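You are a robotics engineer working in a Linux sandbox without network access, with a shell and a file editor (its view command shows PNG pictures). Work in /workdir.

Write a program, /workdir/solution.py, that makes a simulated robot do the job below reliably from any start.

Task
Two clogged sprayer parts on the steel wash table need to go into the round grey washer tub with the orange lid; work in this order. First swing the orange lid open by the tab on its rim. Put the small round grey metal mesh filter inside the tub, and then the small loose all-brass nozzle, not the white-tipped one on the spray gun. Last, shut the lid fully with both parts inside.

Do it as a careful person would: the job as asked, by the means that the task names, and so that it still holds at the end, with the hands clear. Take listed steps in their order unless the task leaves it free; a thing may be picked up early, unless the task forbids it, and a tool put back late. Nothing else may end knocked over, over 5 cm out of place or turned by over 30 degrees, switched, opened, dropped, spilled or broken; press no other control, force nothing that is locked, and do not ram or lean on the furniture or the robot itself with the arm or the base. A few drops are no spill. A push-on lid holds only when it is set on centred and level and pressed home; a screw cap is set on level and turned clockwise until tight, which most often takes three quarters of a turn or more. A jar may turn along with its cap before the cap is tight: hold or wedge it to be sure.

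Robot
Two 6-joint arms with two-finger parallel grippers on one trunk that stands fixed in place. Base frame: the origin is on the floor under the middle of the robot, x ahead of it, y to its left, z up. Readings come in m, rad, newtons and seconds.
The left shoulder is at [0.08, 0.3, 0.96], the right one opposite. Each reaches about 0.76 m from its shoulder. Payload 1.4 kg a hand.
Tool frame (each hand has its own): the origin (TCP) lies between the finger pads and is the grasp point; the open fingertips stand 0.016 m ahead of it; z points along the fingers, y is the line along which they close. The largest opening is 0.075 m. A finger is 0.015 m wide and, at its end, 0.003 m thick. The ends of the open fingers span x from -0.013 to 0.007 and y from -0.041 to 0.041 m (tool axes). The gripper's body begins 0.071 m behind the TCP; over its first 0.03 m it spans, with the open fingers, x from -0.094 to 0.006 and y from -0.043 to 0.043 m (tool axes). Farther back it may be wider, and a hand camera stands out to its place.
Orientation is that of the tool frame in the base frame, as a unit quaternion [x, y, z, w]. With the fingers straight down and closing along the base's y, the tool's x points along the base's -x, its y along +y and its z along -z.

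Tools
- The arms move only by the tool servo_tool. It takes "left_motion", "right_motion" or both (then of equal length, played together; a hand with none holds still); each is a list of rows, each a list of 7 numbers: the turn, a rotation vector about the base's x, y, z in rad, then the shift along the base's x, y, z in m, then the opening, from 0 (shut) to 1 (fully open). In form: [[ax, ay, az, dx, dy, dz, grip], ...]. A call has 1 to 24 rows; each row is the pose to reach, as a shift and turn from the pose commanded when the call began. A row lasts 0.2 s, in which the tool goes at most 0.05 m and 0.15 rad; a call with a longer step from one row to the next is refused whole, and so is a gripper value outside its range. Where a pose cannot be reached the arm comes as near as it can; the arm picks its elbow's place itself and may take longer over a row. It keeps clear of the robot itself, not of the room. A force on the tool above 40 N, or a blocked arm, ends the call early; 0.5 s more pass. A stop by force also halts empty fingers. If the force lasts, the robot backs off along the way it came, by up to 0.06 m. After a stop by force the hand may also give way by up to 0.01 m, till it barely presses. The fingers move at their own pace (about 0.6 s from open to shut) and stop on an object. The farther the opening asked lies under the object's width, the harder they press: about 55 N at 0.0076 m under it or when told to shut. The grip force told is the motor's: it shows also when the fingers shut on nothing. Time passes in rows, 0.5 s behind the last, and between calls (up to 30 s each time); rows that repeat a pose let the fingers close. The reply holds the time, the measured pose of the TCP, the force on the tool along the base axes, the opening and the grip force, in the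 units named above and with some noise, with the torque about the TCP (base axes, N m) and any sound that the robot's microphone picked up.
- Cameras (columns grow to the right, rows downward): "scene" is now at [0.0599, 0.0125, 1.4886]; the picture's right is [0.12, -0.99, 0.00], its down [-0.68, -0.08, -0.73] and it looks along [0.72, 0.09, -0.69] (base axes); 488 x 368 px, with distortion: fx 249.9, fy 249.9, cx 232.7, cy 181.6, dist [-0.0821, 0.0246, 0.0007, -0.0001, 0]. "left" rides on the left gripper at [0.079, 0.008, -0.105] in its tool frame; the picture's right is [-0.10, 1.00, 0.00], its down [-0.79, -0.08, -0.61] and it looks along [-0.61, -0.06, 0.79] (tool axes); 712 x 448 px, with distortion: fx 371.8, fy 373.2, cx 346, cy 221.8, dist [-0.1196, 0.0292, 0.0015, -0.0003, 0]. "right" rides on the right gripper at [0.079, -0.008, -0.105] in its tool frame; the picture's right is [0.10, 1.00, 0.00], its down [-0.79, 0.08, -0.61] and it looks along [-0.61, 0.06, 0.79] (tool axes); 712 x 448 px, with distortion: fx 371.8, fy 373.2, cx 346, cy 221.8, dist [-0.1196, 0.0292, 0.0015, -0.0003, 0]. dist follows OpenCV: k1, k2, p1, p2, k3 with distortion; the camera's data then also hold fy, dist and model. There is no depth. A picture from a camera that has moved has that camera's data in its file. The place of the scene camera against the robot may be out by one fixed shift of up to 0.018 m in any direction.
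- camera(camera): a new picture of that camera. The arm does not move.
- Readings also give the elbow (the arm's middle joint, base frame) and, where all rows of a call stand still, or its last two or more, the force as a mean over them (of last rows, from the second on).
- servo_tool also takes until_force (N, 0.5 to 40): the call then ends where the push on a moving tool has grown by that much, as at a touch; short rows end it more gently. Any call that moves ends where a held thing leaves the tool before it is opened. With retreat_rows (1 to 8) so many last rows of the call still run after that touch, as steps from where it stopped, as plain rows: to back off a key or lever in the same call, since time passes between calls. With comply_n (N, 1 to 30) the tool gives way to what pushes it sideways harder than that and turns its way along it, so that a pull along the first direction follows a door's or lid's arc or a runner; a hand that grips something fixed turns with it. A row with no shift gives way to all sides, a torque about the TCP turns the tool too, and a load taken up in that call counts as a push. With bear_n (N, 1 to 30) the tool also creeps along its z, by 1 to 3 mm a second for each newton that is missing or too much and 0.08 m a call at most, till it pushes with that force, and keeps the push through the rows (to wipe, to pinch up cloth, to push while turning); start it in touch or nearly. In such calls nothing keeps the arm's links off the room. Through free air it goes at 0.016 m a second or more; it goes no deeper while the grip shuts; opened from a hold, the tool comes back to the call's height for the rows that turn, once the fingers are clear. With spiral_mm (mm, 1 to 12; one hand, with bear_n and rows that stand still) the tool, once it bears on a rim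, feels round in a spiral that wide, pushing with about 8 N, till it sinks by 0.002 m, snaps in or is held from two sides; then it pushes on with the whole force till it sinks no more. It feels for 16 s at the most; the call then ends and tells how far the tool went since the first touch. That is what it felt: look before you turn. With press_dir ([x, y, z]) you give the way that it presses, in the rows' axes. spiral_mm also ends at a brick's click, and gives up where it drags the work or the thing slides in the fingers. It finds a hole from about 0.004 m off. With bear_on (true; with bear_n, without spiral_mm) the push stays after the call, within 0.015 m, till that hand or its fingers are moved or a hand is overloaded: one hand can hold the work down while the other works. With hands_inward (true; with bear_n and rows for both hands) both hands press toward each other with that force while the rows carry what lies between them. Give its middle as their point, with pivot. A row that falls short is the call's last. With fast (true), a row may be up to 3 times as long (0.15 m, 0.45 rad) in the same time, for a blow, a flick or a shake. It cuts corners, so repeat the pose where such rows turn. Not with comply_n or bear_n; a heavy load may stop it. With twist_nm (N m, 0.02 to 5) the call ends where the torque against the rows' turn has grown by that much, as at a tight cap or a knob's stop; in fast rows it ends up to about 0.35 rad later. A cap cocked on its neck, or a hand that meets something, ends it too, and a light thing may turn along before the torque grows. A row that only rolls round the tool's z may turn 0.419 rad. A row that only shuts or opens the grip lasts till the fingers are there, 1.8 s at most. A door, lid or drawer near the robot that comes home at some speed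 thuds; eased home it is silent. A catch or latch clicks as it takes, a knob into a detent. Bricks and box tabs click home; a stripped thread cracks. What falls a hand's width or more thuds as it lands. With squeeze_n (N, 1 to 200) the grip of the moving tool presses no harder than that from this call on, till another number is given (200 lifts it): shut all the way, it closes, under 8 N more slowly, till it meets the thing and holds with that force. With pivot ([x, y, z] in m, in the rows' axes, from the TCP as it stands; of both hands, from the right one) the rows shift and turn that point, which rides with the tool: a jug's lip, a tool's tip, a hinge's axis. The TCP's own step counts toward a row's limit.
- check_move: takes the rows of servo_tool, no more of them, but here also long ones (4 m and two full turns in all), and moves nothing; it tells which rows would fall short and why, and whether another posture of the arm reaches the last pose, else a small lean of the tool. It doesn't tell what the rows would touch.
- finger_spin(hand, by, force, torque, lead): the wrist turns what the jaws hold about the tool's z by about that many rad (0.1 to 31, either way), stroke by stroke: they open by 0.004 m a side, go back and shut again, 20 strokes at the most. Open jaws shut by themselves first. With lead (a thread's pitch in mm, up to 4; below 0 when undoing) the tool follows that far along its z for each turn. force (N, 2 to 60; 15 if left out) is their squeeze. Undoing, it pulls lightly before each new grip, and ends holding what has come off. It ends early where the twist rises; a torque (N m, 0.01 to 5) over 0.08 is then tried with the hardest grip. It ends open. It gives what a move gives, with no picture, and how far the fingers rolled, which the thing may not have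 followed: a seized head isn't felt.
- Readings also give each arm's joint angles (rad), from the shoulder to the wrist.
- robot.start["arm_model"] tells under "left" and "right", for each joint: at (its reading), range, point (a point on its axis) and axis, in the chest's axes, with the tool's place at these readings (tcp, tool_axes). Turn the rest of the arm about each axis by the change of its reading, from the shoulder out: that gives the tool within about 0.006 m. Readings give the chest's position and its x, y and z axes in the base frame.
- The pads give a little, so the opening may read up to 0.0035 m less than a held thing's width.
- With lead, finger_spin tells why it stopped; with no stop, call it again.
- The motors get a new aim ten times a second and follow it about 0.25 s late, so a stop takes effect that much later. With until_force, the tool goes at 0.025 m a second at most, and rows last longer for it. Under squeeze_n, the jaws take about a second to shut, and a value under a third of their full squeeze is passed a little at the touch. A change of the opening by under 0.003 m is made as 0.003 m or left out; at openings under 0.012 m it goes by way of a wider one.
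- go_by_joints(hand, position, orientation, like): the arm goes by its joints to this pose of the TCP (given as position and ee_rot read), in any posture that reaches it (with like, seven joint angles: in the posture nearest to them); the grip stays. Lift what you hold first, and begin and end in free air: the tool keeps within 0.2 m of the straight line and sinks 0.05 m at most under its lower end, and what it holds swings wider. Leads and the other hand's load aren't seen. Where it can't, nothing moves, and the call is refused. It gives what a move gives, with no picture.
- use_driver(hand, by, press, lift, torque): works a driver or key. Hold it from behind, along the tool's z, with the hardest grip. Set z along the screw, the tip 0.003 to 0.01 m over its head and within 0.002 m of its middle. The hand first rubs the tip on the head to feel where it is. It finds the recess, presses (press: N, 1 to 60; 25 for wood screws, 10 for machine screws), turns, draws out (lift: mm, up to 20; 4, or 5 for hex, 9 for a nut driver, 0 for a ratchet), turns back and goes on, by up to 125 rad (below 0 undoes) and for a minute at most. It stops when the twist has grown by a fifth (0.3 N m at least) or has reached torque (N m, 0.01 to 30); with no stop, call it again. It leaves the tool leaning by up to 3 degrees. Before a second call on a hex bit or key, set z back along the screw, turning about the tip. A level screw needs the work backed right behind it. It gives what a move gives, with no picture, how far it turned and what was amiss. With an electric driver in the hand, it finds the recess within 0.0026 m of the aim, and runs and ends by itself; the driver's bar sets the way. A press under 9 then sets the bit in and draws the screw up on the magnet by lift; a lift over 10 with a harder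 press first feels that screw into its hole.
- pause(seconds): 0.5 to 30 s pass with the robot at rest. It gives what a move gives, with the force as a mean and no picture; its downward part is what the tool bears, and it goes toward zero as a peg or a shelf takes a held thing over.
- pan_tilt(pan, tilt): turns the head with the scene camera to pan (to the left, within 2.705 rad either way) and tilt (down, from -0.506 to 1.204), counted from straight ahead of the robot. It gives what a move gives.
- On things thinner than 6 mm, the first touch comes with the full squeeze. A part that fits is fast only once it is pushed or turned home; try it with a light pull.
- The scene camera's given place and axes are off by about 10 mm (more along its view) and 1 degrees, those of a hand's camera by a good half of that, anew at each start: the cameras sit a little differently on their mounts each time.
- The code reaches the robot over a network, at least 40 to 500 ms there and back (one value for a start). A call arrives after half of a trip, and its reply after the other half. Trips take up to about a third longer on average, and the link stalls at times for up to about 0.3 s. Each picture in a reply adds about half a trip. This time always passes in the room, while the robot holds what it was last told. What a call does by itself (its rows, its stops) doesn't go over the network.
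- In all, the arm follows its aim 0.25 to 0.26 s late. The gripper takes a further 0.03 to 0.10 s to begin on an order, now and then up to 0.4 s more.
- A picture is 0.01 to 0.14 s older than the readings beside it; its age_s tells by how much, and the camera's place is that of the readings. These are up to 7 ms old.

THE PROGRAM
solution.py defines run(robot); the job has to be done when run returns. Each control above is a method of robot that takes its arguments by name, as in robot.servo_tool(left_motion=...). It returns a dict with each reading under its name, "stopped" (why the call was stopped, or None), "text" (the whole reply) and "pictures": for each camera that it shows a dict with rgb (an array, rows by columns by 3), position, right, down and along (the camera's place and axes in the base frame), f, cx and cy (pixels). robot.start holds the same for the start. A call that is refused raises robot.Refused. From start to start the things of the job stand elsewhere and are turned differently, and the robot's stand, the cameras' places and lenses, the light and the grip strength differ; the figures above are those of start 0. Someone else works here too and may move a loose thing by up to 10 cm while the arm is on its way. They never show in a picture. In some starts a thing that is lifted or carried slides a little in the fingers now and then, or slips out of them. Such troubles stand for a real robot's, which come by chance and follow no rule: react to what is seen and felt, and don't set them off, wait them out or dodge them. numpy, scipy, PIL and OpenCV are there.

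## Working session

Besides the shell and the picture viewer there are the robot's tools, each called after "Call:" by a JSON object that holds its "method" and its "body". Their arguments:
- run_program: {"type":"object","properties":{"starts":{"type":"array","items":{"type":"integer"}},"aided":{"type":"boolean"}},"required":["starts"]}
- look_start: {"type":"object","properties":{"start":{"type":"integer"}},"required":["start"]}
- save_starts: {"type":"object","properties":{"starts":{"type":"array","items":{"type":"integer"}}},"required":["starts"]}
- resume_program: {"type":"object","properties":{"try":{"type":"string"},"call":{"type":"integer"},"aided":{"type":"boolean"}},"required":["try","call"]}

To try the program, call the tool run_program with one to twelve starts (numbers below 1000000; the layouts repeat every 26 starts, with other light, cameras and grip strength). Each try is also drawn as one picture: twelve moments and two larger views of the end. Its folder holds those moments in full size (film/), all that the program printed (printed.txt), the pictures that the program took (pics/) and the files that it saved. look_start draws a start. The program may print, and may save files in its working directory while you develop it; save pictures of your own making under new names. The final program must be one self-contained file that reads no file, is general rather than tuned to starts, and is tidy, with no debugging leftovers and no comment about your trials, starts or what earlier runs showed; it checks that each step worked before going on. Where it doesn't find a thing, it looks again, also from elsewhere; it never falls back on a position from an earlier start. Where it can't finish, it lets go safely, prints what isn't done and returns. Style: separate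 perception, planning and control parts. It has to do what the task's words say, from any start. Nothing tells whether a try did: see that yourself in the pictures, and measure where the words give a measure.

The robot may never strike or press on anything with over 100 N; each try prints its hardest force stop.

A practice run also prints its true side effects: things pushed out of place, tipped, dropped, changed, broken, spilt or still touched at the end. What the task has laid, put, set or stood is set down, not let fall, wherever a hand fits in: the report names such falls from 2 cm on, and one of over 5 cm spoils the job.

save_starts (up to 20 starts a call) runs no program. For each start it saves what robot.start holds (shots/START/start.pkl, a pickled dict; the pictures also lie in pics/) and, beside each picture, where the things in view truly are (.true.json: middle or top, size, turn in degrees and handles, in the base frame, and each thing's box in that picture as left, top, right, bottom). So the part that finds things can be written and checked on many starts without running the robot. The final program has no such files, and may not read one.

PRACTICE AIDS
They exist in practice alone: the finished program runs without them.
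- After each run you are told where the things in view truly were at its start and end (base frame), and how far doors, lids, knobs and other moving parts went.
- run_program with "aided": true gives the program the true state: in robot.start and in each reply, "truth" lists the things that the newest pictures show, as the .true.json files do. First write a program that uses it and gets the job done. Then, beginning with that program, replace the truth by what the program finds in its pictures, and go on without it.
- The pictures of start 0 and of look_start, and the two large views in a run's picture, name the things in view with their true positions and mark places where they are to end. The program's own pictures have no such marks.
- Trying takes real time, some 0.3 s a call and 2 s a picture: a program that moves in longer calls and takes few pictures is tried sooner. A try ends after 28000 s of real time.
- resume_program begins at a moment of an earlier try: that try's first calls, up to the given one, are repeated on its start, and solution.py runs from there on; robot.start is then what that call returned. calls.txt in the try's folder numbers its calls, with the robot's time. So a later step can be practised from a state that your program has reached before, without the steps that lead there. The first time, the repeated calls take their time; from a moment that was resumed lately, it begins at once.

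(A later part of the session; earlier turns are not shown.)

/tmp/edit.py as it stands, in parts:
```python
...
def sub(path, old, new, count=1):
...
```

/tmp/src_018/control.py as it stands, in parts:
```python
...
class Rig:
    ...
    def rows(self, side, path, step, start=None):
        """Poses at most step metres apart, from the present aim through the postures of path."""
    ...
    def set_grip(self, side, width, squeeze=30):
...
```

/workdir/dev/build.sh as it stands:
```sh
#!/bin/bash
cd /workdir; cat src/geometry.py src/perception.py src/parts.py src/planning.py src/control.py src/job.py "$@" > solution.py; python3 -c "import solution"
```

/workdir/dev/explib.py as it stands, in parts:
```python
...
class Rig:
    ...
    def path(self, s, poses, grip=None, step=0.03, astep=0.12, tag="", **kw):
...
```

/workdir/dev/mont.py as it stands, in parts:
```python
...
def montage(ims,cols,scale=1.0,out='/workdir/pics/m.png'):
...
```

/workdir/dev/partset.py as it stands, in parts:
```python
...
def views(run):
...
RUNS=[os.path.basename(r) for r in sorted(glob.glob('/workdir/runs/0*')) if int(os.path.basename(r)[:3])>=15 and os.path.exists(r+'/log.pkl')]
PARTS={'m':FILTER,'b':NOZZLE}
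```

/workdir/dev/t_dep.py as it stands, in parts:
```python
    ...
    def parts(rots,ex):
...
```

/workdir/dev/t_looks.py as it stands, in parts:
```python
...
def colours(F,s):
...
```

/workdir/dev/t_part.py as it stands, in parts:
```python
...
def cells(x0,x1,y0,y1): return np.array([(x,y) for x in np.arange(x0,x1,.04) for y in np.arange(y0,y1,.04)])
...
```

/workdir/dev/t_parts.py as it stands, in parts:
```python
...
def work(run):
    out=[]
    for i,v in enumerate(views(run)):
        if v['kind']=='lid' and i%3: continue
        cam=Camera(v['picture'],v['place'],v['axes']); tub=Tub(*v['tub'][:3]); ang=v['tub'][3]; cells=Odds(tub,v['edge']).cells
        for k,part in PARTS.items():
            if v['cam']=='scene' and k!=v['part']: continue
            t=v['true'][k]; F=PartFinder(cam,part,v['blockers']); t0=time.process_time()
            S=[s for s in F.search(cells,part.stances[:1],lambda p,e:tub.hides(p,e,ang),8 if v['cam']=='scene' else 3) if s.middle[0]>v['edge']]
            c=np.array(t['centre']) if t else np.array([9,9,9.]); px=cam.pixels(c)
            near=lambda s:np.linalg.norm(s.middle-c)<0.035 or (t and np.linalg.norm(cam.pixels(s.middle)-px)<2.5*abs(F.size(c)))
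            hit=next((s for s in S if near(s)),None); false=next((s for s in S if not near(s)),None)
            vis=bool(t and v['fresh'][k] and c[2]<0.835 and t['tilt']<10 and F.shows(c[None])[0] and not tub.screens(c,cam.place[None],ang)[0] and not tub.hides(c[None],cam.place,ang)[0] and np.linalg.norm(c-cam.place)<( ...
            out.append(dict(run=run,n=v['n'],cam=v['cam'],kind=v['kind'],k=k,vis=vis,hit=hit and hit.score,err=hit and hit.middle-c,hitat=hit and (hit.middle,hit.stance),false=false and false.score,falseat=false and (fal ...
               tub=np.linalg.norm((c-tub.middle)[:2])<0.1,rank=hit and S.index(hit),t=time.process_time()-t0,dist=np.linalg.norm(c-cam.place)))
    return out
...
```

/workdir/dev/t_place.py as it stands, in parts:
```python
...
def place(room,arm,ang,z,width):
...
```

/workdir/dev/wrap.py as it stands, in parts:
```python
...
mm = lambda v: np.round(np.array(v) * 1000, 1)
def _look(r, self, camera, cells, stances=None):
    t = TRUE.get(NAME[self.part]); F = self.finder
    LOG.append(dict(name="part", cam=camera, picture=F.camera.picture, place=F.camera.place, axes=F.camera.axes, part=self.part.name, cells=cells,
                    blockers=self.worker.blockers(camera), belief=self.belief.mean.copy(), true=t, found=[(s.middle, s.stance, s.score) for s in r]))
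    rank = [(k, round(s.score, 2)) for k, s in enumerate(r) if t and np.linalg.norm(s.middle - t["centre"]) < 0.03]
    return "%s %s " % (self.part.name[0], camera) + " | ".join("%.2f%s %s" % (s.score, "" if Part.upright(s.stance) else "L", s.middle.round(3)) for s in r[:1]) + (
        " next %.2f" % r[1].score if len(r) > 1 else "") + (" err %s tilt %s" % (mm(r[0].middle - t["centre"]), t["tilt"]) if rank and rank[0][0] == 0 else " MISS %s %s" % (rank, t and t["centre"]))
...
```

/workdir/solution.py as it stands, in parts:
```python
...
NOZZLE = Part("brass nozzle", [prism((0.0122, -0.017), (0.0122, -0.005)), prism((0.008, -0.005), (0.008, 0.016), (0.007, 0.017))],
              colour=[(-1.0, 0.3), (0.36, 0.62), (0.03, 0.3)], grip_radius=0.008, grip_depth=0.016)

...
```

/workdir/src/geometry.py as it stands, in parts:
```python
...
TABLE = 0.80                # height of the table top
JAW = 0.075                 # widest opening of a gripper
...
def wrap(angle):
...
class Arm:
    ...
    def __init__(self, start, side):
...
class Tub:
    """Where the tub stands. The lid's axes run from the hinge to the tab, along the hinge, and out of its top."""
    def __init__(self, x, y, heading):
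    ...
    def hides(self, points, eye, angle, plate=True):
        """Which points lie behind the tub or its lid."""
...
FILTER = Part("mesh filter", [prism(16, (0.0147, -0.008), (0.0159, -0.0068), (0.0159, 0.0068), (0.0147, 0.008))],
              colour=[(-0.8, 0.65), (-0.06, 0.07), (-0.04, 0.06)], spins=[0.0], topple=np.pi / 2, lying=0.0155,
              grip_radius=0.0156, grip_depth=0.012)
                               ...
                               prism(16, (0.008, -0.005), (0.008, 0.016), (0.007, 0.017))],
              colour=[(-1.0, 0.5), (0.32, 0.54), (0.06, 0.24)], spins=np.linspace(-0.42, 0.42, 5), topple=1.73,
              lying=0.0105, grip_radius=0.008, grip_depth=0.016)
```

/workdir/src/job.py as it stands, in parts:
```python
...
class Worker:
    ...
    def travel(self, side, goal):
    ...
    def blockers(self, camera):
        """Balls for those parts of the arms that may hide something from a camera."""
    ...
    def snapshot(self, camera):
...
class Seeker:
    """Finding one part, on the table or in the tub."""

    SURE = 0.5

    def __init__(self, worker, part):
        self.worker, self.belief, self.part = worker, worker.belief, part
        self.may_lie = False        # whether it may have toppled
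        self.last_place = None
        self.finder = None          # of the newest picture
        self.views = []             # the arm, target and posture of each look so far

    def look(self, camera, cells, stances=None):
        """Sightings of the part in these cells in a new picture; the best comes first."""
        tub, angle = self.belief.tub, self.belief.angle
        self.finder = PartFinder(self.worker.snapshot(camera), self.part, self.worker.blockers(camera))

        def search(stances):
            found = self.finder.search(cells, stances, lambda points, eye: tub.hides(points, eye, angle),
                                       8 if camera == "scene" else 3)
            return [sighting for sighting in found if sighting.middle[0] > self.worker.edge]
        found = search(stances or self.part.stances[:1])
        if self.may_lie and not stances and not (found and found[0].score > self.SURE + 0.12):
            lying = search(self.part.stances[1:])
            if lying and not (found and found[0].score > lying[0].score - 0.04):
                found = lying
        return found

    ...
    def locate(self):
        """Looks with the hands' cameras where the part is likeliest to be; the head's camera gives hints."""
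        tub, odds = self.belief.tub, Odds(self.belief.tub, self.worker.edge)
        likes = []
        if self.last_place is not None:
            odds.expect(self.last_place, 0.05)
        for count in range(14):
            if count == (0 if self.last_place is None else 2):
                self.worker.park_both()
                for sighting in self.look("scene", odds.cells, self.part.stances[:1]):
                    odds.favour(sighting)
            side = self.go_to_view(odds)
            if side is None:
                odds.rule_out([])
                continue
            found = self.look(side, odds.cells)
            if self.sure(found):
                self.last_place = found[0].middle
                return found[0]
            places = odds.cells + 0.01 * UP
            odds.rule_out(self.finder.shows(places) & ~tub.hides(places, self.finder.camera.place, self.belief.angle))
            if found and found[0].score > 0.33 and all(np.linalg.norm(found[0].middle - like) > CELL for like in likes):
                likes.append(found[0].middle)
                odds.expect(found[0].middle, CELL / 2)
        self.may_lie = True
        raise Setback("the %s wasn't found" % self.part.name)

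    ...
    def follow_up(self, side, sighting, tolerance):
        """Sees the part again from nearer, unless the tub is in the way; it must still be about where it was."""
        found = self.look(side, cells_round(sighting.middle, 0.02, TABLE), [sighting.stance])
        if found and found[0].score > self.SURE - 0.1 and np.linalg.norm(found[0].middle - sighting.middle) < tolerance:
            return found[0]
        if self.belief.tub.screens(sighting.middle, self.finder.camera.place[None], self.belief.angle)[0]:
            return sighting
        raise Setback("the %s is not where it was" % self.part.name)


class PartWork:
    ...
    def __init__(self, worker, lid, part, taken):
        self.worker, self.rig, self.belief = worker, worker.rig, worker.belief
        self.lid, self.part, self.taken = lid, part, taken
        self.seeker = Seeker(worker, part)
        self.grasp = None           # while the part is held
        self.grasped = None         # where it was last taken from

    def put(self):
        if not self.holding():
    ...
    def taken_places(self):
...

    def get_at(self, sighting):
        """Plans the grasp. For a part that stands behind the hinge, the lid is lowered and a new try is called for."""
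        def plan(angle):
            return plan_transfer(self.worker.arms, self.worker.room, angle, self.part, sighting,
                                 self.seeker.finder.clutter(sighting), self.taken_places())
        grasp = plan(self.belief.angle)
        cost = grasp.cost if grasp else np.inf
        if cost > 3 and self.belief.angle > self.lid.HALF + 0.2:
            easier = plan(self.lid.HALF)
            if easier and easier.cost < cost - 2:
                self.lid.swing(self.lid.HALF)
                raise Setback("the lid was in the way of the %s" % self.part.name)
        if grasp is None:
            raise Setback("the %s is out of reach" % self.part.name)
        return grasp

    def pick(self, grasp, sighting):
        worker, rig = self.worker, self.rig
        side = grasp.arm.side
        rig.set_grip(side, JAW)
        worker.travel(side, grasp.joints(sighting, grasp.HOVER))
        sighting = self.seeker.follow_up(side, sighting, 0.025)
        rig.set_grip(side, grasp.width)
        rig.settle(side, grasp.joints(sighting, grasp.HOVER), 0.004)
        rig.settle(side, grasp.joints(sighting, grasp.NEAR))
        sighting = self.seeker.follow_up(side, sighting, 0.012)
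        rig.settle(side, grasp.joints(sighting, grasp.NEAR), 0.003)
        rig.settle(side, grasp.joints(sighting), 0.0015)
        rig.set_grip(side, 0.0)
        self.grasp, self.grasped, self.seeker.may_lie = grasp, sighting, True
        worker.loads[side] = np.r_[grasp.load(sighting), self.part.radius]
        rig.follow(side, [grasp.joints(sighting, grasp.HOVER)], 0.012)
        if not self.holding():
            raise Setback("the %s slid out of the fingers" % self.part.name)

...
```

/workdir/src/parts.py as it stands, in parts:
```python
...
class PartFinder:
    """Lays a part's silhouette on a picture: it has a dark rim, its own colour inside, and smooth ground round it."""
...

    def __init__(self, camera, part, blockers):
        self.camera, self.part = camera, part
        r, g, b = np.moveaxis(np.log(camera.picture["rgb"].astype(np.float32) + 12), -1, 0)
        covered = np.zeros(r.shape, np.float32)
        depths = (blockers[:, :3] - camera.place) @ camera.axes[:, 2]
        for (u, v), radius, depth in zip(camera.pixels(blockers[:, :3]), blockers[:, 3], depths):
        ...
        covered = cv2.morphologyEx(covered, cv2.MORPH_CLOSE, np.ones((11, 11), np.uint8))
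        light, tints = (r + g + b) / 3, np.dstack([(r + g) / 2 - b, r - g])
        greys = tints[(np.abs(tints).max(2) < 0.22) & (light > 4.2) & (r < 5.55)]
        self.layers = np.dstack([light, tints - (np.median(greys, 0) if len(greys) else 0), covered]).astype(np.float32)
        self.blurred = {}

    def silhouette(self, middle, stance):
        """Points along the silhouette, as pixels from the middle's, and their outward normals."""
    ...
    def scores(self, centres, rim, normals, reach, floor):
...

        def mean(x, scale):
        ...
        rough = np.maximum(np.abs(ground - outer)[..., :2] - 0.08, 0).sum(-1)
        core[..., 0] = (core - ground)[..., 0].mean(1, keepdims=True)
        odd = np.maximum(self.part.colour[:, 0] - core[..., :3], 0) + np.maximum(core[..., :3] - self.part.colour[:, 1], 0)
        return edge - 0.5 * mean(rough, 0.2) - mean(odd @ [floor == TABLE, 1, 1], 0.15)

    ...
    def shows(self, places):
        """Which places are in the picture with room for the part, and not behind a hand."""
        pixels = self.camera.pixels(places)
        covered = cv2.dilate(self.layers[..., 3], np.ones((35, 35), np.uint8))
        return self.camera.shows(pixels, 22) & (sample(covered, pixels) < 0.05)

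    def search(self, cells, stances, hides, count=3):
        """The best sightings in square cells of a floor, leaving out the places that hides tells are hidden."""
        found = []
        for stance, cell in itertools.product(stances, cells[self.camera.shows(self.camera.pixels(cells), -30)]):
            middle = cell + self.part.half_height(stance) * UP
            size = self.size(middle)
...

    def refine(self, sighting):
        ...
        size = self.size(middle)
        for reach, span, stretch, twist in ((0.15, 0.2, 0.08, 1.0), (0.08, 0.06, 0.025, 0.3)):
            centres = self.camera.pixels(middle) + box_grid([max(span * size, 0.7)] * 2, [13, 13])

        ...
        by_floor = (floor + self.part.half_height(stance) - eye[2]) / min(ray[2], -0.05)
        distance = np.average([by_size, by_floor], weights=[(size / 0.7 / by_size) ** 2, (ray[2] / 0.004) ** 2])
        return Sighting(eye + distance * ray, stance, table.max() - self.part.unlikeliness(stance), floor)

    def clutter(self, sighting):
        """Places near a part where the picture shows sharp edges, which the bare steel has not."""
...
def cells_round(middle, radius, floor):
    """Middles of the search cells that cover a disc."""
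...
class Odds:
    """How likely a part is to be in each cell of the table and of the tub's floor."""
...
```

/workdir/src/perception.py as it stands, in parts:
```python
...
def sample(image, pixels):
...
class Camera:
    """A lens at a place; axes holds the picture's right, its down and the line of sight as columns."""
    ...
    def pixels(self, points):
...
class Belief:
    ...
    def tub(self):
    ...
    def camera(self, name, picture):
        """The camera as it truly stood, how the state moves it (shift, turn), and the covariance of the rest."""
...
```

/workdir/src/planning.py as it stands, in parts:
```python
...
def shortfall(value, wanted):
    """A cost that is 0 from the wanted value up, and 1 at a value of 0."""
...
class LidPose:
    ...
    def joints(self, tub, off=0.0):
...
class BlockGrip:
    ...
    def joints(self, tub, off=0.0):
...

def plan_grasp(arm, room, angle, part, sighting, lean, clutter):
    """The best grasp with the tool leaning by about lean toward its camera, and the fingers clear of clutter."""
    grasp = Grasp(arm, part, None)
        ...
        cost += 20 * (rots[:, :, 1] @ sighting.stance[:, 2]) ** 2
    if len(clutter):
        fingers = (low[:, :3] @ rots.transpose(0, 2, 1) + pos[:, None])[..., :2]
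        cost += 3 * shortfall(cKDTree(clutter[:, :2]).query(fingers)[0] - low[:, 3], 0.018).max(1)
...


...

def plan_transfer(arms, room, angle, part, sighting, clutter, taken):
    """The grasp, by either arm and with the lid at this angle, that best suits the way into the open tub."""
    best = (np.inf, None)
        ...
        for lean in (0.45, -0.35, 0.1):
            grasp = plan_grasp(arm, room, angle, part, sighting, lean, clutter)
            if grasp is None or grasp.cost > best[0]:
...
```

```bash
cd /workdir; cat >> dev/t_bright.py <<'EOF'
A=np.array([t[2:] for t in T if not t[-1]],float); print(np.percentile(A[:,1]-np.maximum(A[:,2],A[:,3]),[0,2,10,50,90,95,98,100]).round(2))
EOF
python3 dev/t_bright.py | tail -1
cat > /tmp/a.py <<'EOF'
import sys; sys.path.insert(0,'/workdir/dev')
from partset import *
for run,n,k in (('019_start24',128,'m'),('019_start24',133,'m'),('018_start22',76,'m'),('018_start22',76,'b'),('019_start24',128,'b'),('019_start24',133,'b')):
    v=next(v for v in views(run) if v['n']==n); cam=Camera(v['picture'],v['place'],v['axes']); tub=Tub(*v['tub'][:3]); ang=v['tub'][3]; cells=Odds(tub,v['edge']).cells
    t=v['true'][k]; F=PartFinder(cam,PARTS[k],v['blockers']); c=np.array(t['centre'])
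    print(run,n,k,v['kind'],v['part'],c,'px',cam.pixels(c).round(),'edge',v['edge'],'dist',np.linalg.norm(c-cam.place).round(3),[(s.middle.round(3),round(s.score,2)) for s in F.search(cells,PARTS[k].stances[:1],lambda p,e:tub.hides(p,e,ang),3)])
EOF
python3 /tmp/a.py; grep -n "" runs/019_start24/notes.txt | sed -n '/look m/,$p' | cut -c1-200 | head -60
```

```text
[-0.64 -0.51 -0.35 -0.05  0.17  0.22  0.25  0.3 ]
019_start24 128 m part m [ 0.431 -0.225  0.808] px [340. 119.] edge 0.37 dist 0.199 [(array([0.414, 0.556, 0.808]), np.float64(0.54)), (array([0.416, 0.449, 0.808]), np.float64(0.31)), (array([ 0.612, -0.077,  0.803]), np.float64(0.3))]
019_start24 133 m part m [ 0.431 -0.225  0.808] px [353. 171.] edge 0.37 dist 0.158 [(array([0.418, 0.426, 0.808]), np.float64(0.37)), (array([0.409, 0.563, 0.808]), np.float64(0.33)), (array([0.364, 0.069, 0.806]), np.float64(0.28))]
018_start22 76 m part m [ 0.335 -0.158  0.808] px [344. 156.] edge 0.33 dist 0.164 [(array([ 0.568, -0.524,  0.806]), np.float64(0.43)), (array([ 0.493, -0.581,  0.804]), np.float64(0.34)), (array([ 0.535, -0.443,  0.805]), np.float64(0.28))]
018_start22 76 b part m [0.496 0.219 0.817] px [ 330. -303.] edge 0.33 dist 0.285 [(array([ 0.398, -0.292,  0.821]), np.float64(0.05)), (array([ 0.444, -0.578,  0.817]), np.float64(0.04)), (array([ 0.399, -0.38 ,  0.813]), np.float64(0.03))]
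019_start24 128 b part m [0.56  0.305 0.817] px [255. 331.] edge 0.37 dist 0.699 [(array([ 0.518, -0.032,  0.819]), np.float64(0.0)), (array([ 0.57 , -0.298,  0.806]), np.float64(0.0)), (array([ 0.617, -0.256,  0.807]), np.float64(0.0))]
019_start24 133 b part m [0.56  0.305 0.817] px [250. 356.] edge 0.37 dist 0.674 [(array([ 0.609, -0.222,  0.818]), np.float64(0.01)), (array([ 0.55 , -0.298,  0.807]), np.float64(0.0)), (array([ 0.591, -0.255,  0.807]), np.float64(0.0))]
19: 62 look m scene 0.50 [ 0.392 -0.176  0.808] next 0.48 err [3. 1. 0.] tilt 0 (1s)
20: 65 look m right 0.69 [ 0.393 -0.177  0.809] next 0.22 err [ 3.8 -0.3  0.8] tilt 0 (1s)
21: 65 plan_transfer left cost 5.0 up [-0.47  0.   -0.88] y [0.64 0.77 0.  ] clutter 422 (3s)
22: 65 plan_transfer left cost 5.0 up [-0.47  0.   -0.88] y [0.64 0.77 0.  ] clutter 422 (3s)
23: 67 route left legs 3 clear 57 (1s)
24: 69 MOVED foam cannon mesh filter [0.393, -0.182, 0.808] -> [0.422, -0.214, 0.808] tilt 0 from tub 0.333
25: 70 look m left 0.11 [ 0.403 -0.192  0.812] err [-19.1  22.3   3.6] tilt 0 (0s)
26: 70 SETBACK the mesh filter is not where it was
27: 70 route left legs 2 clear 39 (1s)
28: 73    lid scene True [95 96  0  6] angle 91.8+-0.5 true [ 0.549  0.094 78.471 92.407] err [ 5.3 -2.3 -1.4]
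29: 76 look m right 0.76 [ 0.43  -0.226  0.81 ] next 0.32 err [-1.  -1.   2.2] tilt 0 (1s)
30: 76 plan_transfer left cost 6.5 up [-0.58  0.17 -0.8 ] y [0.97 0.18 0.17] clutter 419 (3s)
31: 76 plan_transfer left cost 6.5 up [-0.58  0.17 -0.8 ] y [0.97 0.18 0.17] clutter 419 (3s)
32: 78 route left legs 2 clear 39 (1s)
33: 80 look m left 0.09 [ 0.431 -0.219  0.799] err [ 0.2  6.2 -9.5] tilt 0 (0s)
34: 80 SETBACK the mesh filter is not where it was
35: 80 route left legs 2 clear 38 (1s)
36: 83    lid scene True [96 96  0  6] angle 91.8+-0.5 true [ 0.549  0.094 78.471 92.407] err [ 5.6 -2.5 -1.5]
37: 86 look m right 0.80 [ 0.43  -0.229  0.81 ] next 0.27 err [-1.  -3.7  2.1] tilt 0 (1s)
38: 86 plan_transfer left cost 6.9 up [-0.58  0.17 -0.8 ] y [0.97 0.18 0.17] clutter 368 (3s)
39: 86 plan_transfer left cost 6.9 up [-0.58  0.17 -0.8 ] y [0.97 0.18 0.17] clutter 368 (3s)
40: 88 route left legs 3 clear 46 (1s)
41: 90 look m left 0.12 [ 0.43 -0.22  0.81] err [-0.8  5.1  2. ] tilt 0 (0s)
42: 90 SETBACK the mesh filter is not where it was
43: 90 route left legs 3 clear 41 (1s)
44: 92    lid scene True [96 96  0  6] angle 91.8+-0.5 true [ 0.549  0.094 78.471 92.407] err [ 5.6 -2.6 -1.5]
45: 95 look m right 0.84 [ 0.429 -0.225  0.811] next 0.21 err [-1.6  0.4  2.7] tilt 0 (1s)
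46: 95 plan_transfer left cost 6.2 up [-0.58  0.17 -0.8 ] y [0.98 0.11 0.17] clutter 558 (4s)
47: 95 plan_transfer left cost 6.2 up [-0.58  0.17 -0.8 ] y [0.98 0.11 0.17] clutter 558 (3s)
48: 97 route left legs 3 clear 44 (1s)
49: 99 look m left 0.11 [ 0.431 -0.215  0.812] err [-0.5 10.3  4.3] tilt 0 (0s)
50: 99 SETBACK the mesh filter is not where it was
51: 99 route left legs 2 clear 40 (1s)
52:102    lid scene True [95 96  0  6] angle 91.7+-0.5 true [ 0.549  0.094 78.471 92.407] err [ 5.7 -2.6 -1.5]
53:105 look m right 0.86 [ 0.428 -0.232  0.81 ] next 0.29 err [-2.7 -7.1  2.5] tilt 0 (1s)
54:105 plan_transfer left cost 6.9 up [-0.58  0.17 -0.8 ] y [0.97 0.18 0.17] clutter 505 (4s)
55:105 plan_transfer left cost 6.9 up [-0.58  0.17 -0.8 ] y [0.97 0.18 0.17] clutter 505 (4s)
56:107 route left legs 3 clear 43 (1s)
57:109 look m left 0.10 [ 0.432 -0.216  0.813] err [0.8 9.1 5. ] tilt 0 (0s)
58:109 SETBACK the mesh filter is not where it was
59:109 route left legs 3 clear 43 (2s)
60:112    lid scene True [96 96  0  6] angle 91.7+-0.5 true [ 0.549  0.094 78.471 92.407] err [ 5.7 -2.6 -1.4]
61:115 look m right 0.74 [ 0.429 -0.229  0.814] next 0.36 err [-2.1 -4.1  5.6] tilt 0 (1s)
62:115 plan_transfer left cost 4.7 up [-0.58  0.17 -0.8 ] y [0.97 0.18 0.17] clutter 292 (4s)
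63:115 plan_transfer left cost 4.7 up [-0.58  0.17 -0.8 ] y [0.97 0.18 0.17] clutter 292 (4s)
64:117 route left legs 3 clear 50 (1s)
65:119 look m left 0.17 [ 0.415 -0.262  0.802] MISS [] [0.431, -0.225, 0.808] (0s)
66:119 SETBACK the mesh filter is not where it was
67:119 route left legs 2 clear 47 (2s)
68:121    lid scene True [96 96  0  6] angle 91.7+-0.5 true [ 0.549  0.094 78.471 92.407] err [ 5.6 -2.6 -1.5]
69:124 look m right 0.80 [ 0.424 -0.234  0.809] next 0.23 err [-6.6 -8.6  0.9] tilt 0 (1s)
70:124 plan_transfer right cost 0.6 up [-0.41 -0.   -0.91] y [-1.    0.02 -0.  ] clutter 395 (4s)
71:125 route right legs 2 clear 34 (0s)
72:128 look m right 0.80 [ 0.43  -0.228  0.81 ] err [-1.  -3.4  2. ] tilt 0 (0s)
73:133 look m right 0.23 [ 0.429 -0.222  0.814] err [-2.5  3.1  6.1] tilt 0 (0s)
74:133 SETBACK the mesh filter is not where it was
75:136    lid scene True [95 96  0  6] angle 91.8+-0.5 true [ 0.549  0.094 78.471 92.407] err [ 5.9 -2.5 -1.5]
76:139 look m right 0.81 [ 0.431 -0.227  0.81 ] next 0.24 err [-0.2 -1.7  2. ] tilt 0 (1s)
77:139 plan_transfer right cost 0.5 up [-0.47  0.   -0.88] y [0.52 0.85 0.  ] clutter 487 (3s)
78:142 look m right 0.81 [ 0.428 -0.229  0.812] err [-2.6 -3.8  3.7] tilt 0 (0s)
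```

```bash
cd /workdir; cat > /tmp/a.py <<'EOF'
import sys; sys.path.insert(0,'/workdir/dev')
from partset import *
from mont import montage
ims=[]
for run,n,k in (('019_start24',80,'m'),('019_start24',119,'m'),('019_start24',128,'m'),('019_start24',133,'m'),('018_start22',76,'m'),('019_start24',142,'m')):
    v=next(v for v in views(run) if v['n']==n); cam=Camera(v['picture'],v['place'],v['axes']); raw=Camera(v['picture'])
    t=v['true'][k]; F=PartFinder(cam,PARTS[k],v['blockers']); c=np.array(t['centre'])
    print(run,n,'believed',cam.place.round(3),'raw',raw.place.round(3),'px',cam.pixels(c).round(),raw.pixels(c).round(),'dist',np.linalg.norm(c-cam.place).round(3),np.linalg.norm(c-raw.place).round(3))
    im=v['picture']['rgb'][...,::-1].copy(); rim,_=F.silhouette(c,np.eye(3))
    for p in rim+cam.pixels(c): cv2.circle(im,tuple(int(x) for x in p),1,(0,255,0),-1)
    cs,_=cv2.findContours((F.layers[...,3]>0.5).astype(np.uint8),cv2.RETR_LIST,cv2.CHAIN_APPROX_NONE); cv2.drawContours(im,cs,-1,(255,0,255),1)
    ims.append(im)
montage(ims,3,0.8)
EOF
python3 /tmp/a.py
```

```text
019_start24 80 believed [ 0.399 -0.088  0.921] raw [ 0.394 -0.064  0.921] px [332.  73.] [352. 120.] dist 0.18 0.2
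019_start24 119 believed [ 0.401 -0.095  0.927] raw [ 0.396 -0.07   0.926] px [326.  44.] [348.  98.] dist 0.179 0.198
019_start24 128 believed [ 0.432 -0.37   0.944] raw [ 0.43  -0.368  0.952] px [340. 119.] [341. 106.] dist 0.199 0.203
019_start24 133 believed [ 0.439 -0.353  0.901] raw [ 0.437 -0.351  0.909] px [353. 171.] [353. 152.] dist 0.158 0.161
018_start22 76 believed [ 0.386 -0.031  0.9  ] raw [ 0.383 -0.036  0.901] px [344. 156.] [347. 160.] dist 0.164 0.161
019_start24 142 believed [ 0.303 -0.162  0.938] raw [ 0.303 -0.154  0.944] px [362. 107.] [334.  98.] dist 0.192 0.2
```

View /workdir/pics/m.png

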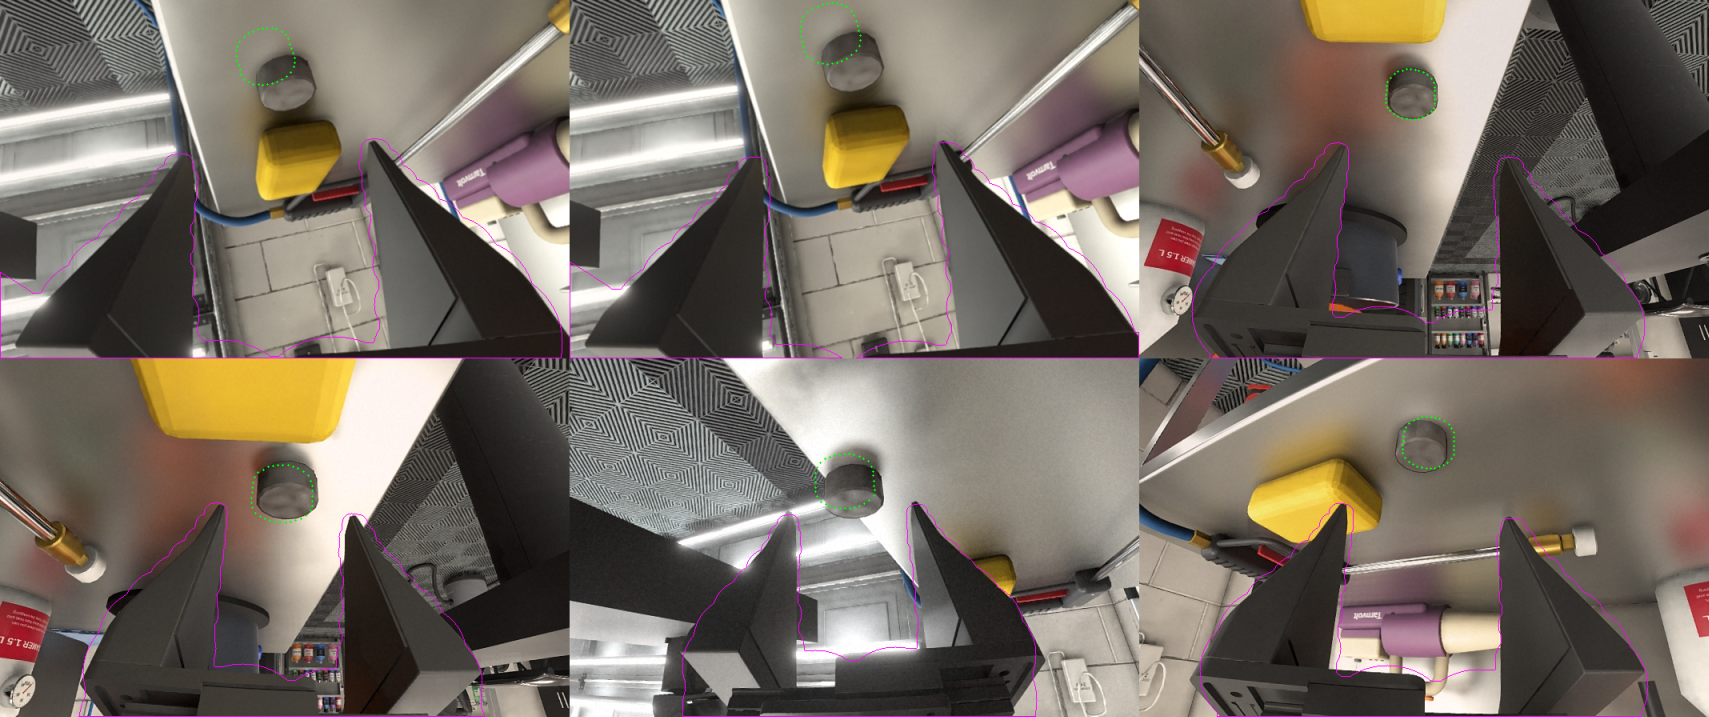

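```bash
cd /workdir; cat > /tmp/a.py <<'EOF'
import sys; sys.path.insert(0,'/workdir/dev')
from partset import *
for run,n,k in (('019_start24',80,'m'),('019_start24',128,'m'),('019_start24',133,'m'),('018_start22',76,'m'),('019_start24',142,'m')):
    v=next(v for v in views(run) if v['n']==n); cam=Camera(v['picture'],v['place'],v['axes'])
    t=v['true'][k]; F=PartFinder(cam,PARTS[k],v['blockers']); c=np.array(t['centre'])
    S=F.search(cells_round(c,0.05,TABLE),PARTS[k].stances[:1],lambda p,e:np.zeros(len(p),bool),3)
    print(run,n,[(s.middle.round(3),round(s.score,2)) for s in S[:2]],c)
    m=c if n!=80 else S[0].middle
    rim,nn=F.silhouette(m,np.eye(3)); px=cam.pixels(m)
    L=cv2.GaussianBlur(F.layers,(0,0),1)
    print('   core',[sample(L[...,j],px+0.4*rim).mean().round(2) for j in range(3)],'ground',[sample(L[...,j],px+1.4*rim).mean().round(2) for j in range(3)])
    rgb=v['picture']['rgb']; print('   rgb',rgb[int(px[1]),int(px[0])])
EOF
python3 /tmp/a.py
```

```text
019_start24 80 [(array([ 0.45 , -0.262,  0.808]), np.float64(0.18)), (array([ 0.39 , -0.205,  0.817]), np.float64(0.14))] [ 0.431 -0.225  0.808]
   core [np.float32(4.81), np.float32(0.02), np.float32(0.02)] ground [np.float32(4.35), np.float32(0.2), np.float32(0.07)]
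   rgb [124 116 108]
019_start24 128 [(array([ 0.43 , -0.227,  0.809]), np.float64(0.81)), (array([ 0.403, -0.232,  0.803]), np.float64(0.13))] [ 0.431 -0.225  0.808]
   core [np.float32(4.67), np.float32(0.04), np.float32(0.03)] ground [np.float32(4.99), np.float32(0.09), np.float32(0.1)]
   rgb [104  94  85]
019_start24 133 [(array([ 0.429, -0.226,  0.806]), np.float64(0.82)), (array([ 0.375, -0.265,  0.806]), np.float64(0.21))] [ 0.431 -0.225  0.808]
   core [np.float32(4.6), np.float32(0.02), np.float32(0.03)] ground [np.float32(5.02), np.float32(0.09), np.float32(0.11)]
   rgb [102  91  83]
018_start22 76 [(array([ 0.337, -0.164,  0.812]), np.float64(0.63)), (array([ 0.312, -0.122,  0.815]), np.float64(0.3))] [ 0.335 -0.158  0.808]
   core [np.float32(4.49), np.float32(0.02), np.float32(0.02)] ground [np.float32(5.17), np.float32(-0.02), np.float32(-0.01)]
   rgb [80 77 71]
019_start24 142 [(array([ 0.43 , -0.229,  0.81 ]), np.float64(0.81)), (array([ 0.444, -0.203,  0.807]), np.float64(0.19))] [ 0.431 -0.225  0.808]
   core [np.float32(4.63), np.float32(-0.01), np.float32(0.01)] ground [np.float32(4.81), np.float32(0.01), np.float32(0.0)]
   rgb [98 88 79]
```

```bash
cd /workdir; cp -r src /tmp/src_019b; cat > /tmp/e.py <<'EOF'
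import sys; sys.path.insert(0,'/workdir/dev')
from edit import *
P='src/parts.py'
sub(P,'''    def __init__(self, camera, part, blockers):
        self.camera, self.part = camera, part
''','''    def __init__(self, camera, part, blockers, farthest, stretch=0.08):
        """Looks no farther than farthest, and lets the part appear larger or smaller than expected by stretch."""
        self.camera, self.part, self.farthest, self.stretch = camera, part, farthest, stretch
''')
sub(P,'''        light, tints = (r + g + b) / 3, np.dstack([(r + g) / 2 - b, r - g])
        greys = tints[(np.abs(tints).max(2) < 0.22) & (light > 4.2) & (r < 5.55)]
        self.layers = np.dstack([light, tints - (np.median(greys, 0) if len(greys) else 0), covered]).astype(np.float32)
''','''        colours = np.dstack([(r + g + b) / 3, (r + g) / 2 - b, r - g])
        greys = colours[(np.abs(colours[..., 1:]).max(2) < 0.22) & (colours[..., 0] > 4.2) & (r < 5.55)]
        self.layers = np.dstack([colours - (np.median(greys, 0) if len(greys) else [4.2, 0, 0]), covered]).astype(np.float32)
''')
sub(P,'''        core[..., 0] = (core - ground)[..., 0].mean(1, keepdims=True)
''','''        core[..., 0] = core[..., 0].mean(1, keepdims=True) - np.maximum(ground[..., 0].mean(1, keepdims=True), 0)
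''')
sub(P,'''        """Which places are in the picture with room for the part, and not behind a hand."""''','''        """Which places are near, in the picture with room for the part, and not behind a hand."""''')
sub(P,'''        return self.camera.shows(pixels, 22) & (sample(covered, pixels) < 0.05)
''','''        return self.near(places) & self.camera.shows(pixels, 22) & (sample(covered, pixels) < 0.05)

    def near(self, places):
        return np.linalg.norm(places - self.camera.place, axis=1) < self.farthest
''')
sub(P,'''        for stance, cell in itertools.product(stances, cells[self.camera.shows(self.camera.pixels(cells), -30)]):
''','''        cells = cells[self.near(cells) & self.camera.shows(self.camera.pixels(cells), -30)]
        for stance, cell in itertools.product(stances, cells):
''')
sub(P,"((0.15, 0.2, 0.08, 1.0), (0.08, 0.06, 0.025, 0.3))","((0.15, 0.12 + self.stretch, self.stretch, 1.0), (0.08, 0.06, 0.03, 0.3))")
sub(P,'''        distance = np.average([by_size, by_floor], weights=[(size / 0.7 / by_size) ** 2, (ray[2] / 0.004) ** 2])
''','''        doubts = np.array([0.7 * by_size / size, max(0.004 / abs(ray[2]), 0.5 * abs(by_size - by_floor))])
        distance = np.average([by_size, by_floor], weights=doubts ** -2)
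''')
G='src/geometry.py'
sub(G,"colour=[(-0.8, 0.65),","colour=[(-0.6, 0.25),")
sub(G,"colour=[(-1.0, 0.5),","colour=[(-1.0, 0.3),")
J='src/job.py'
sub(J,'''    SURE = 0.5
''','''    SURE, LIKELY = 0.5, 0.33
''')
sub(J,"def look(self, camera, cells, stances=None):","def look(self, camera, cells, stances=None, stretch=0.08):")
sub(J,'''        self.finder = PartFinder(self.worker.snapshot(camera), self.part, self.worker.blockers(camera))
''','''        self.finder = PartFinder(self.worker.snapshot(camera), self.part, self.worker.blockers(camera),
                                 2.0 if camera == "scene" else 0.55, stretch)
''')
sub(J,"found[0].score > 0.33 and all(","found[0].score > self.LIKELY and all(")
sub(J,'''        found = self.look(side, cells_round(sighting.middle, 0.02, TABLE), [sighting.stance])
        if found and found[0].score > self.SURE - 0.1 and np.linalg.norm(found[0].middle - sighting.middle) < tolerance:
''','''        found = self.look(side, cells_round(sighting.middle, 0.06, TABLE), [sighting.stance], 0.24)
        if found and found[0].score > self.LIKELY and np.linalg.norm(found[0].middle - sighting.middle) < tolerance:
''')
sub(J,'''        self.grasped = None         # where it was last taken from
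''','''        self.grasped = None         # where it was last taken from
        self.tries = []             # the place, the arm and the posture of each grasp so far
''')
sub(J,'''            return plan_transfer(self.worker.arms, self.worker.room, angle, self.part, sighting,
                                 self.seeker.finder.clutter(sighting), self.taken_places())
''','''            return plan_transfer(self.worker.arms, self.worker.room, angle, self.part, sighting,
                                 self.seeker.finder.clutter(sighting), self.taken_places(), self.failures(sighting))
''')
sub(J,'''    def get_at(self, sighting):''','''    def failures(self, sighting):
        """The arms and postures that have failed to take the part from where it is now."""
        return [(arm, q) for place, arm, q in self.tries if np.linalg.norm(place - sighting.middle) < 0.025]

    def get_at(self, sighting):''')
sub(J,'''        side = grasp.arm.side
        rig.set_grip(side, JAW)
        worker.travel(side, grasp.joints(sighting, grasp.HOVER))
        sighting = self.seeker.follow_up(side, sighting, 0.025)
''','''        side, tolerance = grasp.arm.side, 0.055 if self.failures(sighting) else 0.025
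        self.tries.append((sighting.middle, grasp.arm, grasp.joints(sighting)))
        rig.set_grip(side, JAW)
        worker.travel(side, grasp.joints(sighting, grasp.HOVER))
        sighting = self.seeker.follow_up(side, sighting, tolerance)
''')
sub(J,"sighting = self.seeker.follow_up(side, sighting, 0.012)","sighting = self.seeker.follow_up(side, sighting, tolerance / 2)")
L='src/planning.py'
sub(L,'''def plan_grasp(arm, room, angle, part, sighting, lean, clutter):
    """The best grasp with the tool leaning by about lean toward its camera, and the fingers clear of clutter."""''','''def plan_grasp(arm, room, angle, part, sighting, lean, clutter, unlike):
    """The best grasp with the tool leaning by about lean toward its camera, and the fingers clear of clutter."""''')
sub(L,'''    if len(clutter):
        fingers''','''    for q in unlike:
        cost += 0.6 + 2 * shortfall(np.linalg.norm(rows[0][ok] - q, axis=1), 1.2)
    if len(clutter):
        fingers''')
sub(L,'''def plan_transfer(arms, room, angle, part, sighting, clutter, taken):
    """The grasp, by either arm and with the lid at this angle, that best suits the way into the open tub."""''','''def plan_transfer(arms, room, angle, part, sighting, clutter, taken, failures):
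    """The grasp, with the lid at this angle, that best suits the way into the open tub and differs from failed ones."""''')
sub(L,"grasp = plan_grasp(arm, room, angle, part, sighting, lean, clutter)","grasp = plan_grasp(arm, room, angle, part, sighting, lean, clutter, [q for a, q in failures if a is arm])")
sub('dev/t_parts.py',"PartFinder(cam,part,v['blockers'])","PartFinder(cam,part,v['blockers'],2.0 if v['cam']=='scene' else 0.55)")
sub('dev/t_show.py',"v['blockers'])","v['blockers'],2.0)")
sub('dev/wrap.py',"def _look(r, self, camera, cells, stances=None):","def _look(r, self, camera, cells, stances=None, stretch=0):")
EOF
python3 /tmp/e.py && dev/build.sh dev/wrap.py; cat dev/base.py
cat > dev/t_follow.py <<'EOF'
"""follow-up looks of the logs, with the present code"""
import sys; sys.path.insert(0,'/workdir/dev')
from partset import *
from multiprocessing import Pool
def work(run):
    out=[]
    for v in views(run):
        if v['kind']!='part' or v['cam']=='scene' or v['cells']>9 and v['cells']!=13: continue
        k=v['part']; t=v['true'][k]
        if not t or t['tilt']>10 or not v['fresh'][k] or t['centre'][2]>0.819: continue
        c=np.array(t['centre']); cam=Camera(v['picture'],v['place'],v['axes']); tub=Tub(*v['tub'][:3]); ang=v['tub'][3]
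        if np.linalg.norm((c-tub.middle)[:2])<0.1: continue
        F=PartFinder(cam,PARTS[k],v['blockers'],0.55,0.24); t0=time.process_time()
        S=F.search(cells_round(c+[0.004,0.003,0],0.06,TABLE),PARTS[k].stances[:1],lambda p,e:tub.hides(p,e,ang),3)
        out.append((run,v['n'],k,S[0].score if S else 0,S[1].score if len(S)>1 else 0,(S[0].middle-c)*1000 if S else np.zeros(3),np.linalg.norm(c-cam.place),time.process_time()-t0))
    return out
if __name__=='__main__':
    with Pool(2) as p: R=sum(p.map(work,RUNS,1),[])
    for k in 'mb':
        A=[r for r in R if r[2]==k]; print(k,len(A),'score',np.percentile([r[3] for r in A],[0,2,5,10,25,50]).round(2),'second',np.percentile([r[4] for r in A],[50,90,100]).round(2),'dz',np.round([f([r[5][2] for r in A if r[3]>0.4]) for f in (np.median,np.std)],1),'t %.2f'%np.mean([r[7] for r in A]))
        for r in A:
            if r[3]<0.5 or np.linalg.norm(r[5])>15: print('  ',r[0],r[1],'%.2f %.2f'%r[3:5],r[5].round(),'%.2f'%r[6])
EOF
timeout 550 python3 dev/t_follow.py
```

```text
import sys,pickle,time,os
os.environ['OMP_NUM_THREADS']='1'; os.environ['OPENBLAS_NUM_THREADS']='1'
exec(''.join(open(f'/workdir/src/{n}.py').read() for n in('geometry','perception','parts','planning')))
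import lay
np.set_printoptions(suppress=True,linewidth=200)
def room_of(s):
    T=lay.layout(s); l=T['pad washer lid']; h=np.array(l['handles'][0]); p=np.array(l['pivot']); u=unit((h-p)[:2]); c=p[:2]+0.116*u
    return Room(Tub(*c,math.atan2(u[1],u[0])),np.array(T['forty degree nozzle']['centre'][:2])+[0.23,0.185])
def arms_of(s): st=lay.start(s); return {k:Arm(st,k) for k in SIDES}
def head(room): return round(math.degrees(math.atan2(room.tub.axes[1,0],room.tub.axes[0,0])))
m 146 score [0.   0.   0.   0.05 0.61 0.74] second [0.18 0.27 0.42] dz [2.5 9.4] t 0.26
   015_start4 98 0.49 0.13 [ 1. -3. -2.] 0.30
   015_start8 89 0.05 0.05 [ 94.  -0. -50.] 0.31
   015_start8 92 0.28 0.23 [ 1. -2.  3.] 0.29
   015_start8 102 0.06 0.05 [ 68. -14.   0.] 0.31
   016_start1 90 0.00 0.00 [  4.  29. -95.] 0.43
   016_start1 93 0.42 0.22 [  1.  12. -48.] 0.29
   016_start1 97 0.00 0.00 [0. 0. 0.] 0.46
   016_start1 135 0.00 0.00 [  4.  29. -95.] 0.44
   016_start1 138 0.39 0.21 [ -2.  21. -77.] 0.29
   016_start1 142 0.00 0.00 [0. 0. 0.] 0.46
   016_start1 176 0.00 0.00 [0. 0. 0.] 0.52
   016_start1 179 0.00 0.00 [0. 0. 0.] 0.49
   016_start1 187 0.00 0.00 [0. 0. 0.] 0.48
   016_start1 201 0.41 0.25 [  0.  15. -58.] 0.29
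   016_start1 205 0.00 0.00 [0. 0. 0.] 0.46
   016_start1 253 0.19 0.04 [-58. -49. -66.] 0.29
   016_start1 257 0.00 0.00 [0. 0. 0.] 0.46
   016_start1 318 0.00 0.00 [0. 0. 0.] 0.50
   016_start1 326 0.42 0.25 [  2.  11. -42.] 0.29
   016_start1 330 0.00 0.00 [0. 0. 0.] 0.46
   016_start8 89 0.00 0.00 [-29.  30. -94.] 0.43
   016_start8 92 0.00 0.00 [-40.  21. -95.] 0.41
   016_start8 103 0.27 0.24 [ 49.  57. -37.] 0.23
   016_start8 109 0.29 0.13 [ 11.  10. -24.] 0.31
   016_start8 114 0.00 0.00 [0. 0. 0.] 0.50
   016_start8 141 0.11 0.11 [-22.  53. -17.] 0.21
   016_start8 151 0.12 0.10 [-22.  55. -11.] 0.21
   016_start8 181 0.12 0.10 [ 30.  44. -48.] 0.21
   016_start8 191 0.11 0.08 [18. 70. 11.] 0.21
   018_start20 73 0.80 0.17 [15. -2.  3.] 0.20
   018_start20 79 0.58 0.17 [15.  0.  2.] 0.12
   018_start20 91 0.80 0.35 [16. -4.  2.] 0.21
   018_start20 96 0.85 0.33 [15. -4.  1.] 0.17
   018_start22 76 0.42 0.32 [-49. -45. -20.] 0.16
   018_start22 86 0.30 0.21 [-28. -66.  -2.] 0.21
   019_start23 84 0.29 0.21 [-7. -4. 11.] 0.22
   019_start23 89 0.27 0.23 [-25.  -5.  32.] 0.18
   019_start24 70 0.75 0.18 [ 4.  0. 15.] 0.22
   019_start24 80 0.73 0.15 [ 7. -1. 19.] 0.18
   019_start24 90 0.76 0.16 [ 7. -1. 20.] 0.18
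   019_start24 99 0.75 0.17 [ 8. -2. 19.] 0.18
   019_start24 109 0.72 0.18 [ 7. -3. 19.] 0.18
   019_start24 119 0.74 0.16 [ 8. -2. 20.] 0.18
b 70 score [0.52 0.58 0.62 0.64 0.68 0.71] second [0.28 0.46 0.54] dz [2.3 2.1] t 0.39
   016_start11 152 0.71 0.00 [-12.   7.   5.] 0.26
   019_start19 128 0.52 0.31 [-16.  32.  14.] 0.20
```

```bash
cd /workdir; cat > /tmp/e.py <<'EOF'
import sys; sys.path.insert(0,'/workdir/dev')
from edit import *
P='src/parts.py'
sub(P,'''        core[..., 0] = core[..., 0].mean(1, keepdims=True) - np.maximum(ground[..., 0].mean(1, keepdims=True), 0)
''','''        light = core[..., 0].mean(1, keepdims=True)
        core[..., 0] = light - np.clip(ground[..., 0].mean(1, keepdims=True), 0, np.maximum(light, 0))
''')
sub('src/geometry.py',"colour=[(-0.6, 0.25),","colour=[(-0.7, 0.25),")
sub('dev/t_follow.py',"        if np.linalg.norm((c-tub.middle)[:2])<0.1: continue","        if np.linalg.norm((c-tub.middle)[:2])<0.1 or run in('015_start8','016_start1','016_start8'): continue")
EOF
python3 /tmp/e.py; timeout 550 python3 dev/t_follow.py;  python3 dev/shots.py -2,0.8 019_start23:84:89 018_start22:76:86
```

```text
m 101 score [0.27 0.3  0.58 0.7  0.73 0.75] second [0.2  0.3  0.42] dz [2.5 4.8] t 0.31
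   015_start4 98 0.49 0.13 [ 1. -3. -2.] 0.30
   018_start20 73 0.80 0.17 [15. -2.  3.] 0.20
   018_start20 79 0.58 0.17 [15.  0.  2.] 0.12
   018_start20 91 0.80 0.35 [16. -4.  2.] 0.21
   018_start20 96 0.85 0.33 [15. -4.  1.] 0.17
   018_start22 76 0.42 0.32 [-49. -45. -20.] 0.16
   018_start22 86 0.30 0.21 [-28. -66.  -2.] 0.21
   019_start23 84 0.29 0.21 [-7. -4. 11.] 0.22
   019_start23 89 0.27 0.23 [-25.  -5.  32.] 0.18
   019_start24 70 0.75 0.18 [ 4.  0. 15.] 0.22
   019_start24 80 0.73 0.15 [ 7. -1. 19.] 0.18
   019_start24 90 0.76 0.16 [ 7. -1. 20.] 0.18
   019_start24 99 0.75 0.17 [ 8. -2. 19.] 0.18
   019_start24 109 0.72 0.18 [ 7. -3. 19.] 0.18
   019_start24 119 0.74 0.16 [ 8. -2. 20.] 0.18
b 63 score [0.52 0.58 0.61 0.64 0.67 0.7 ] second [0.28 0.46 0.54] dz [2.  2.1] t 0.42
   016_start11 152 0.71 0.00 [-12.   7.   5.] 0.26
   019_start19 128 0.52 0.31 [-16.  32.  14.] 0.20
```

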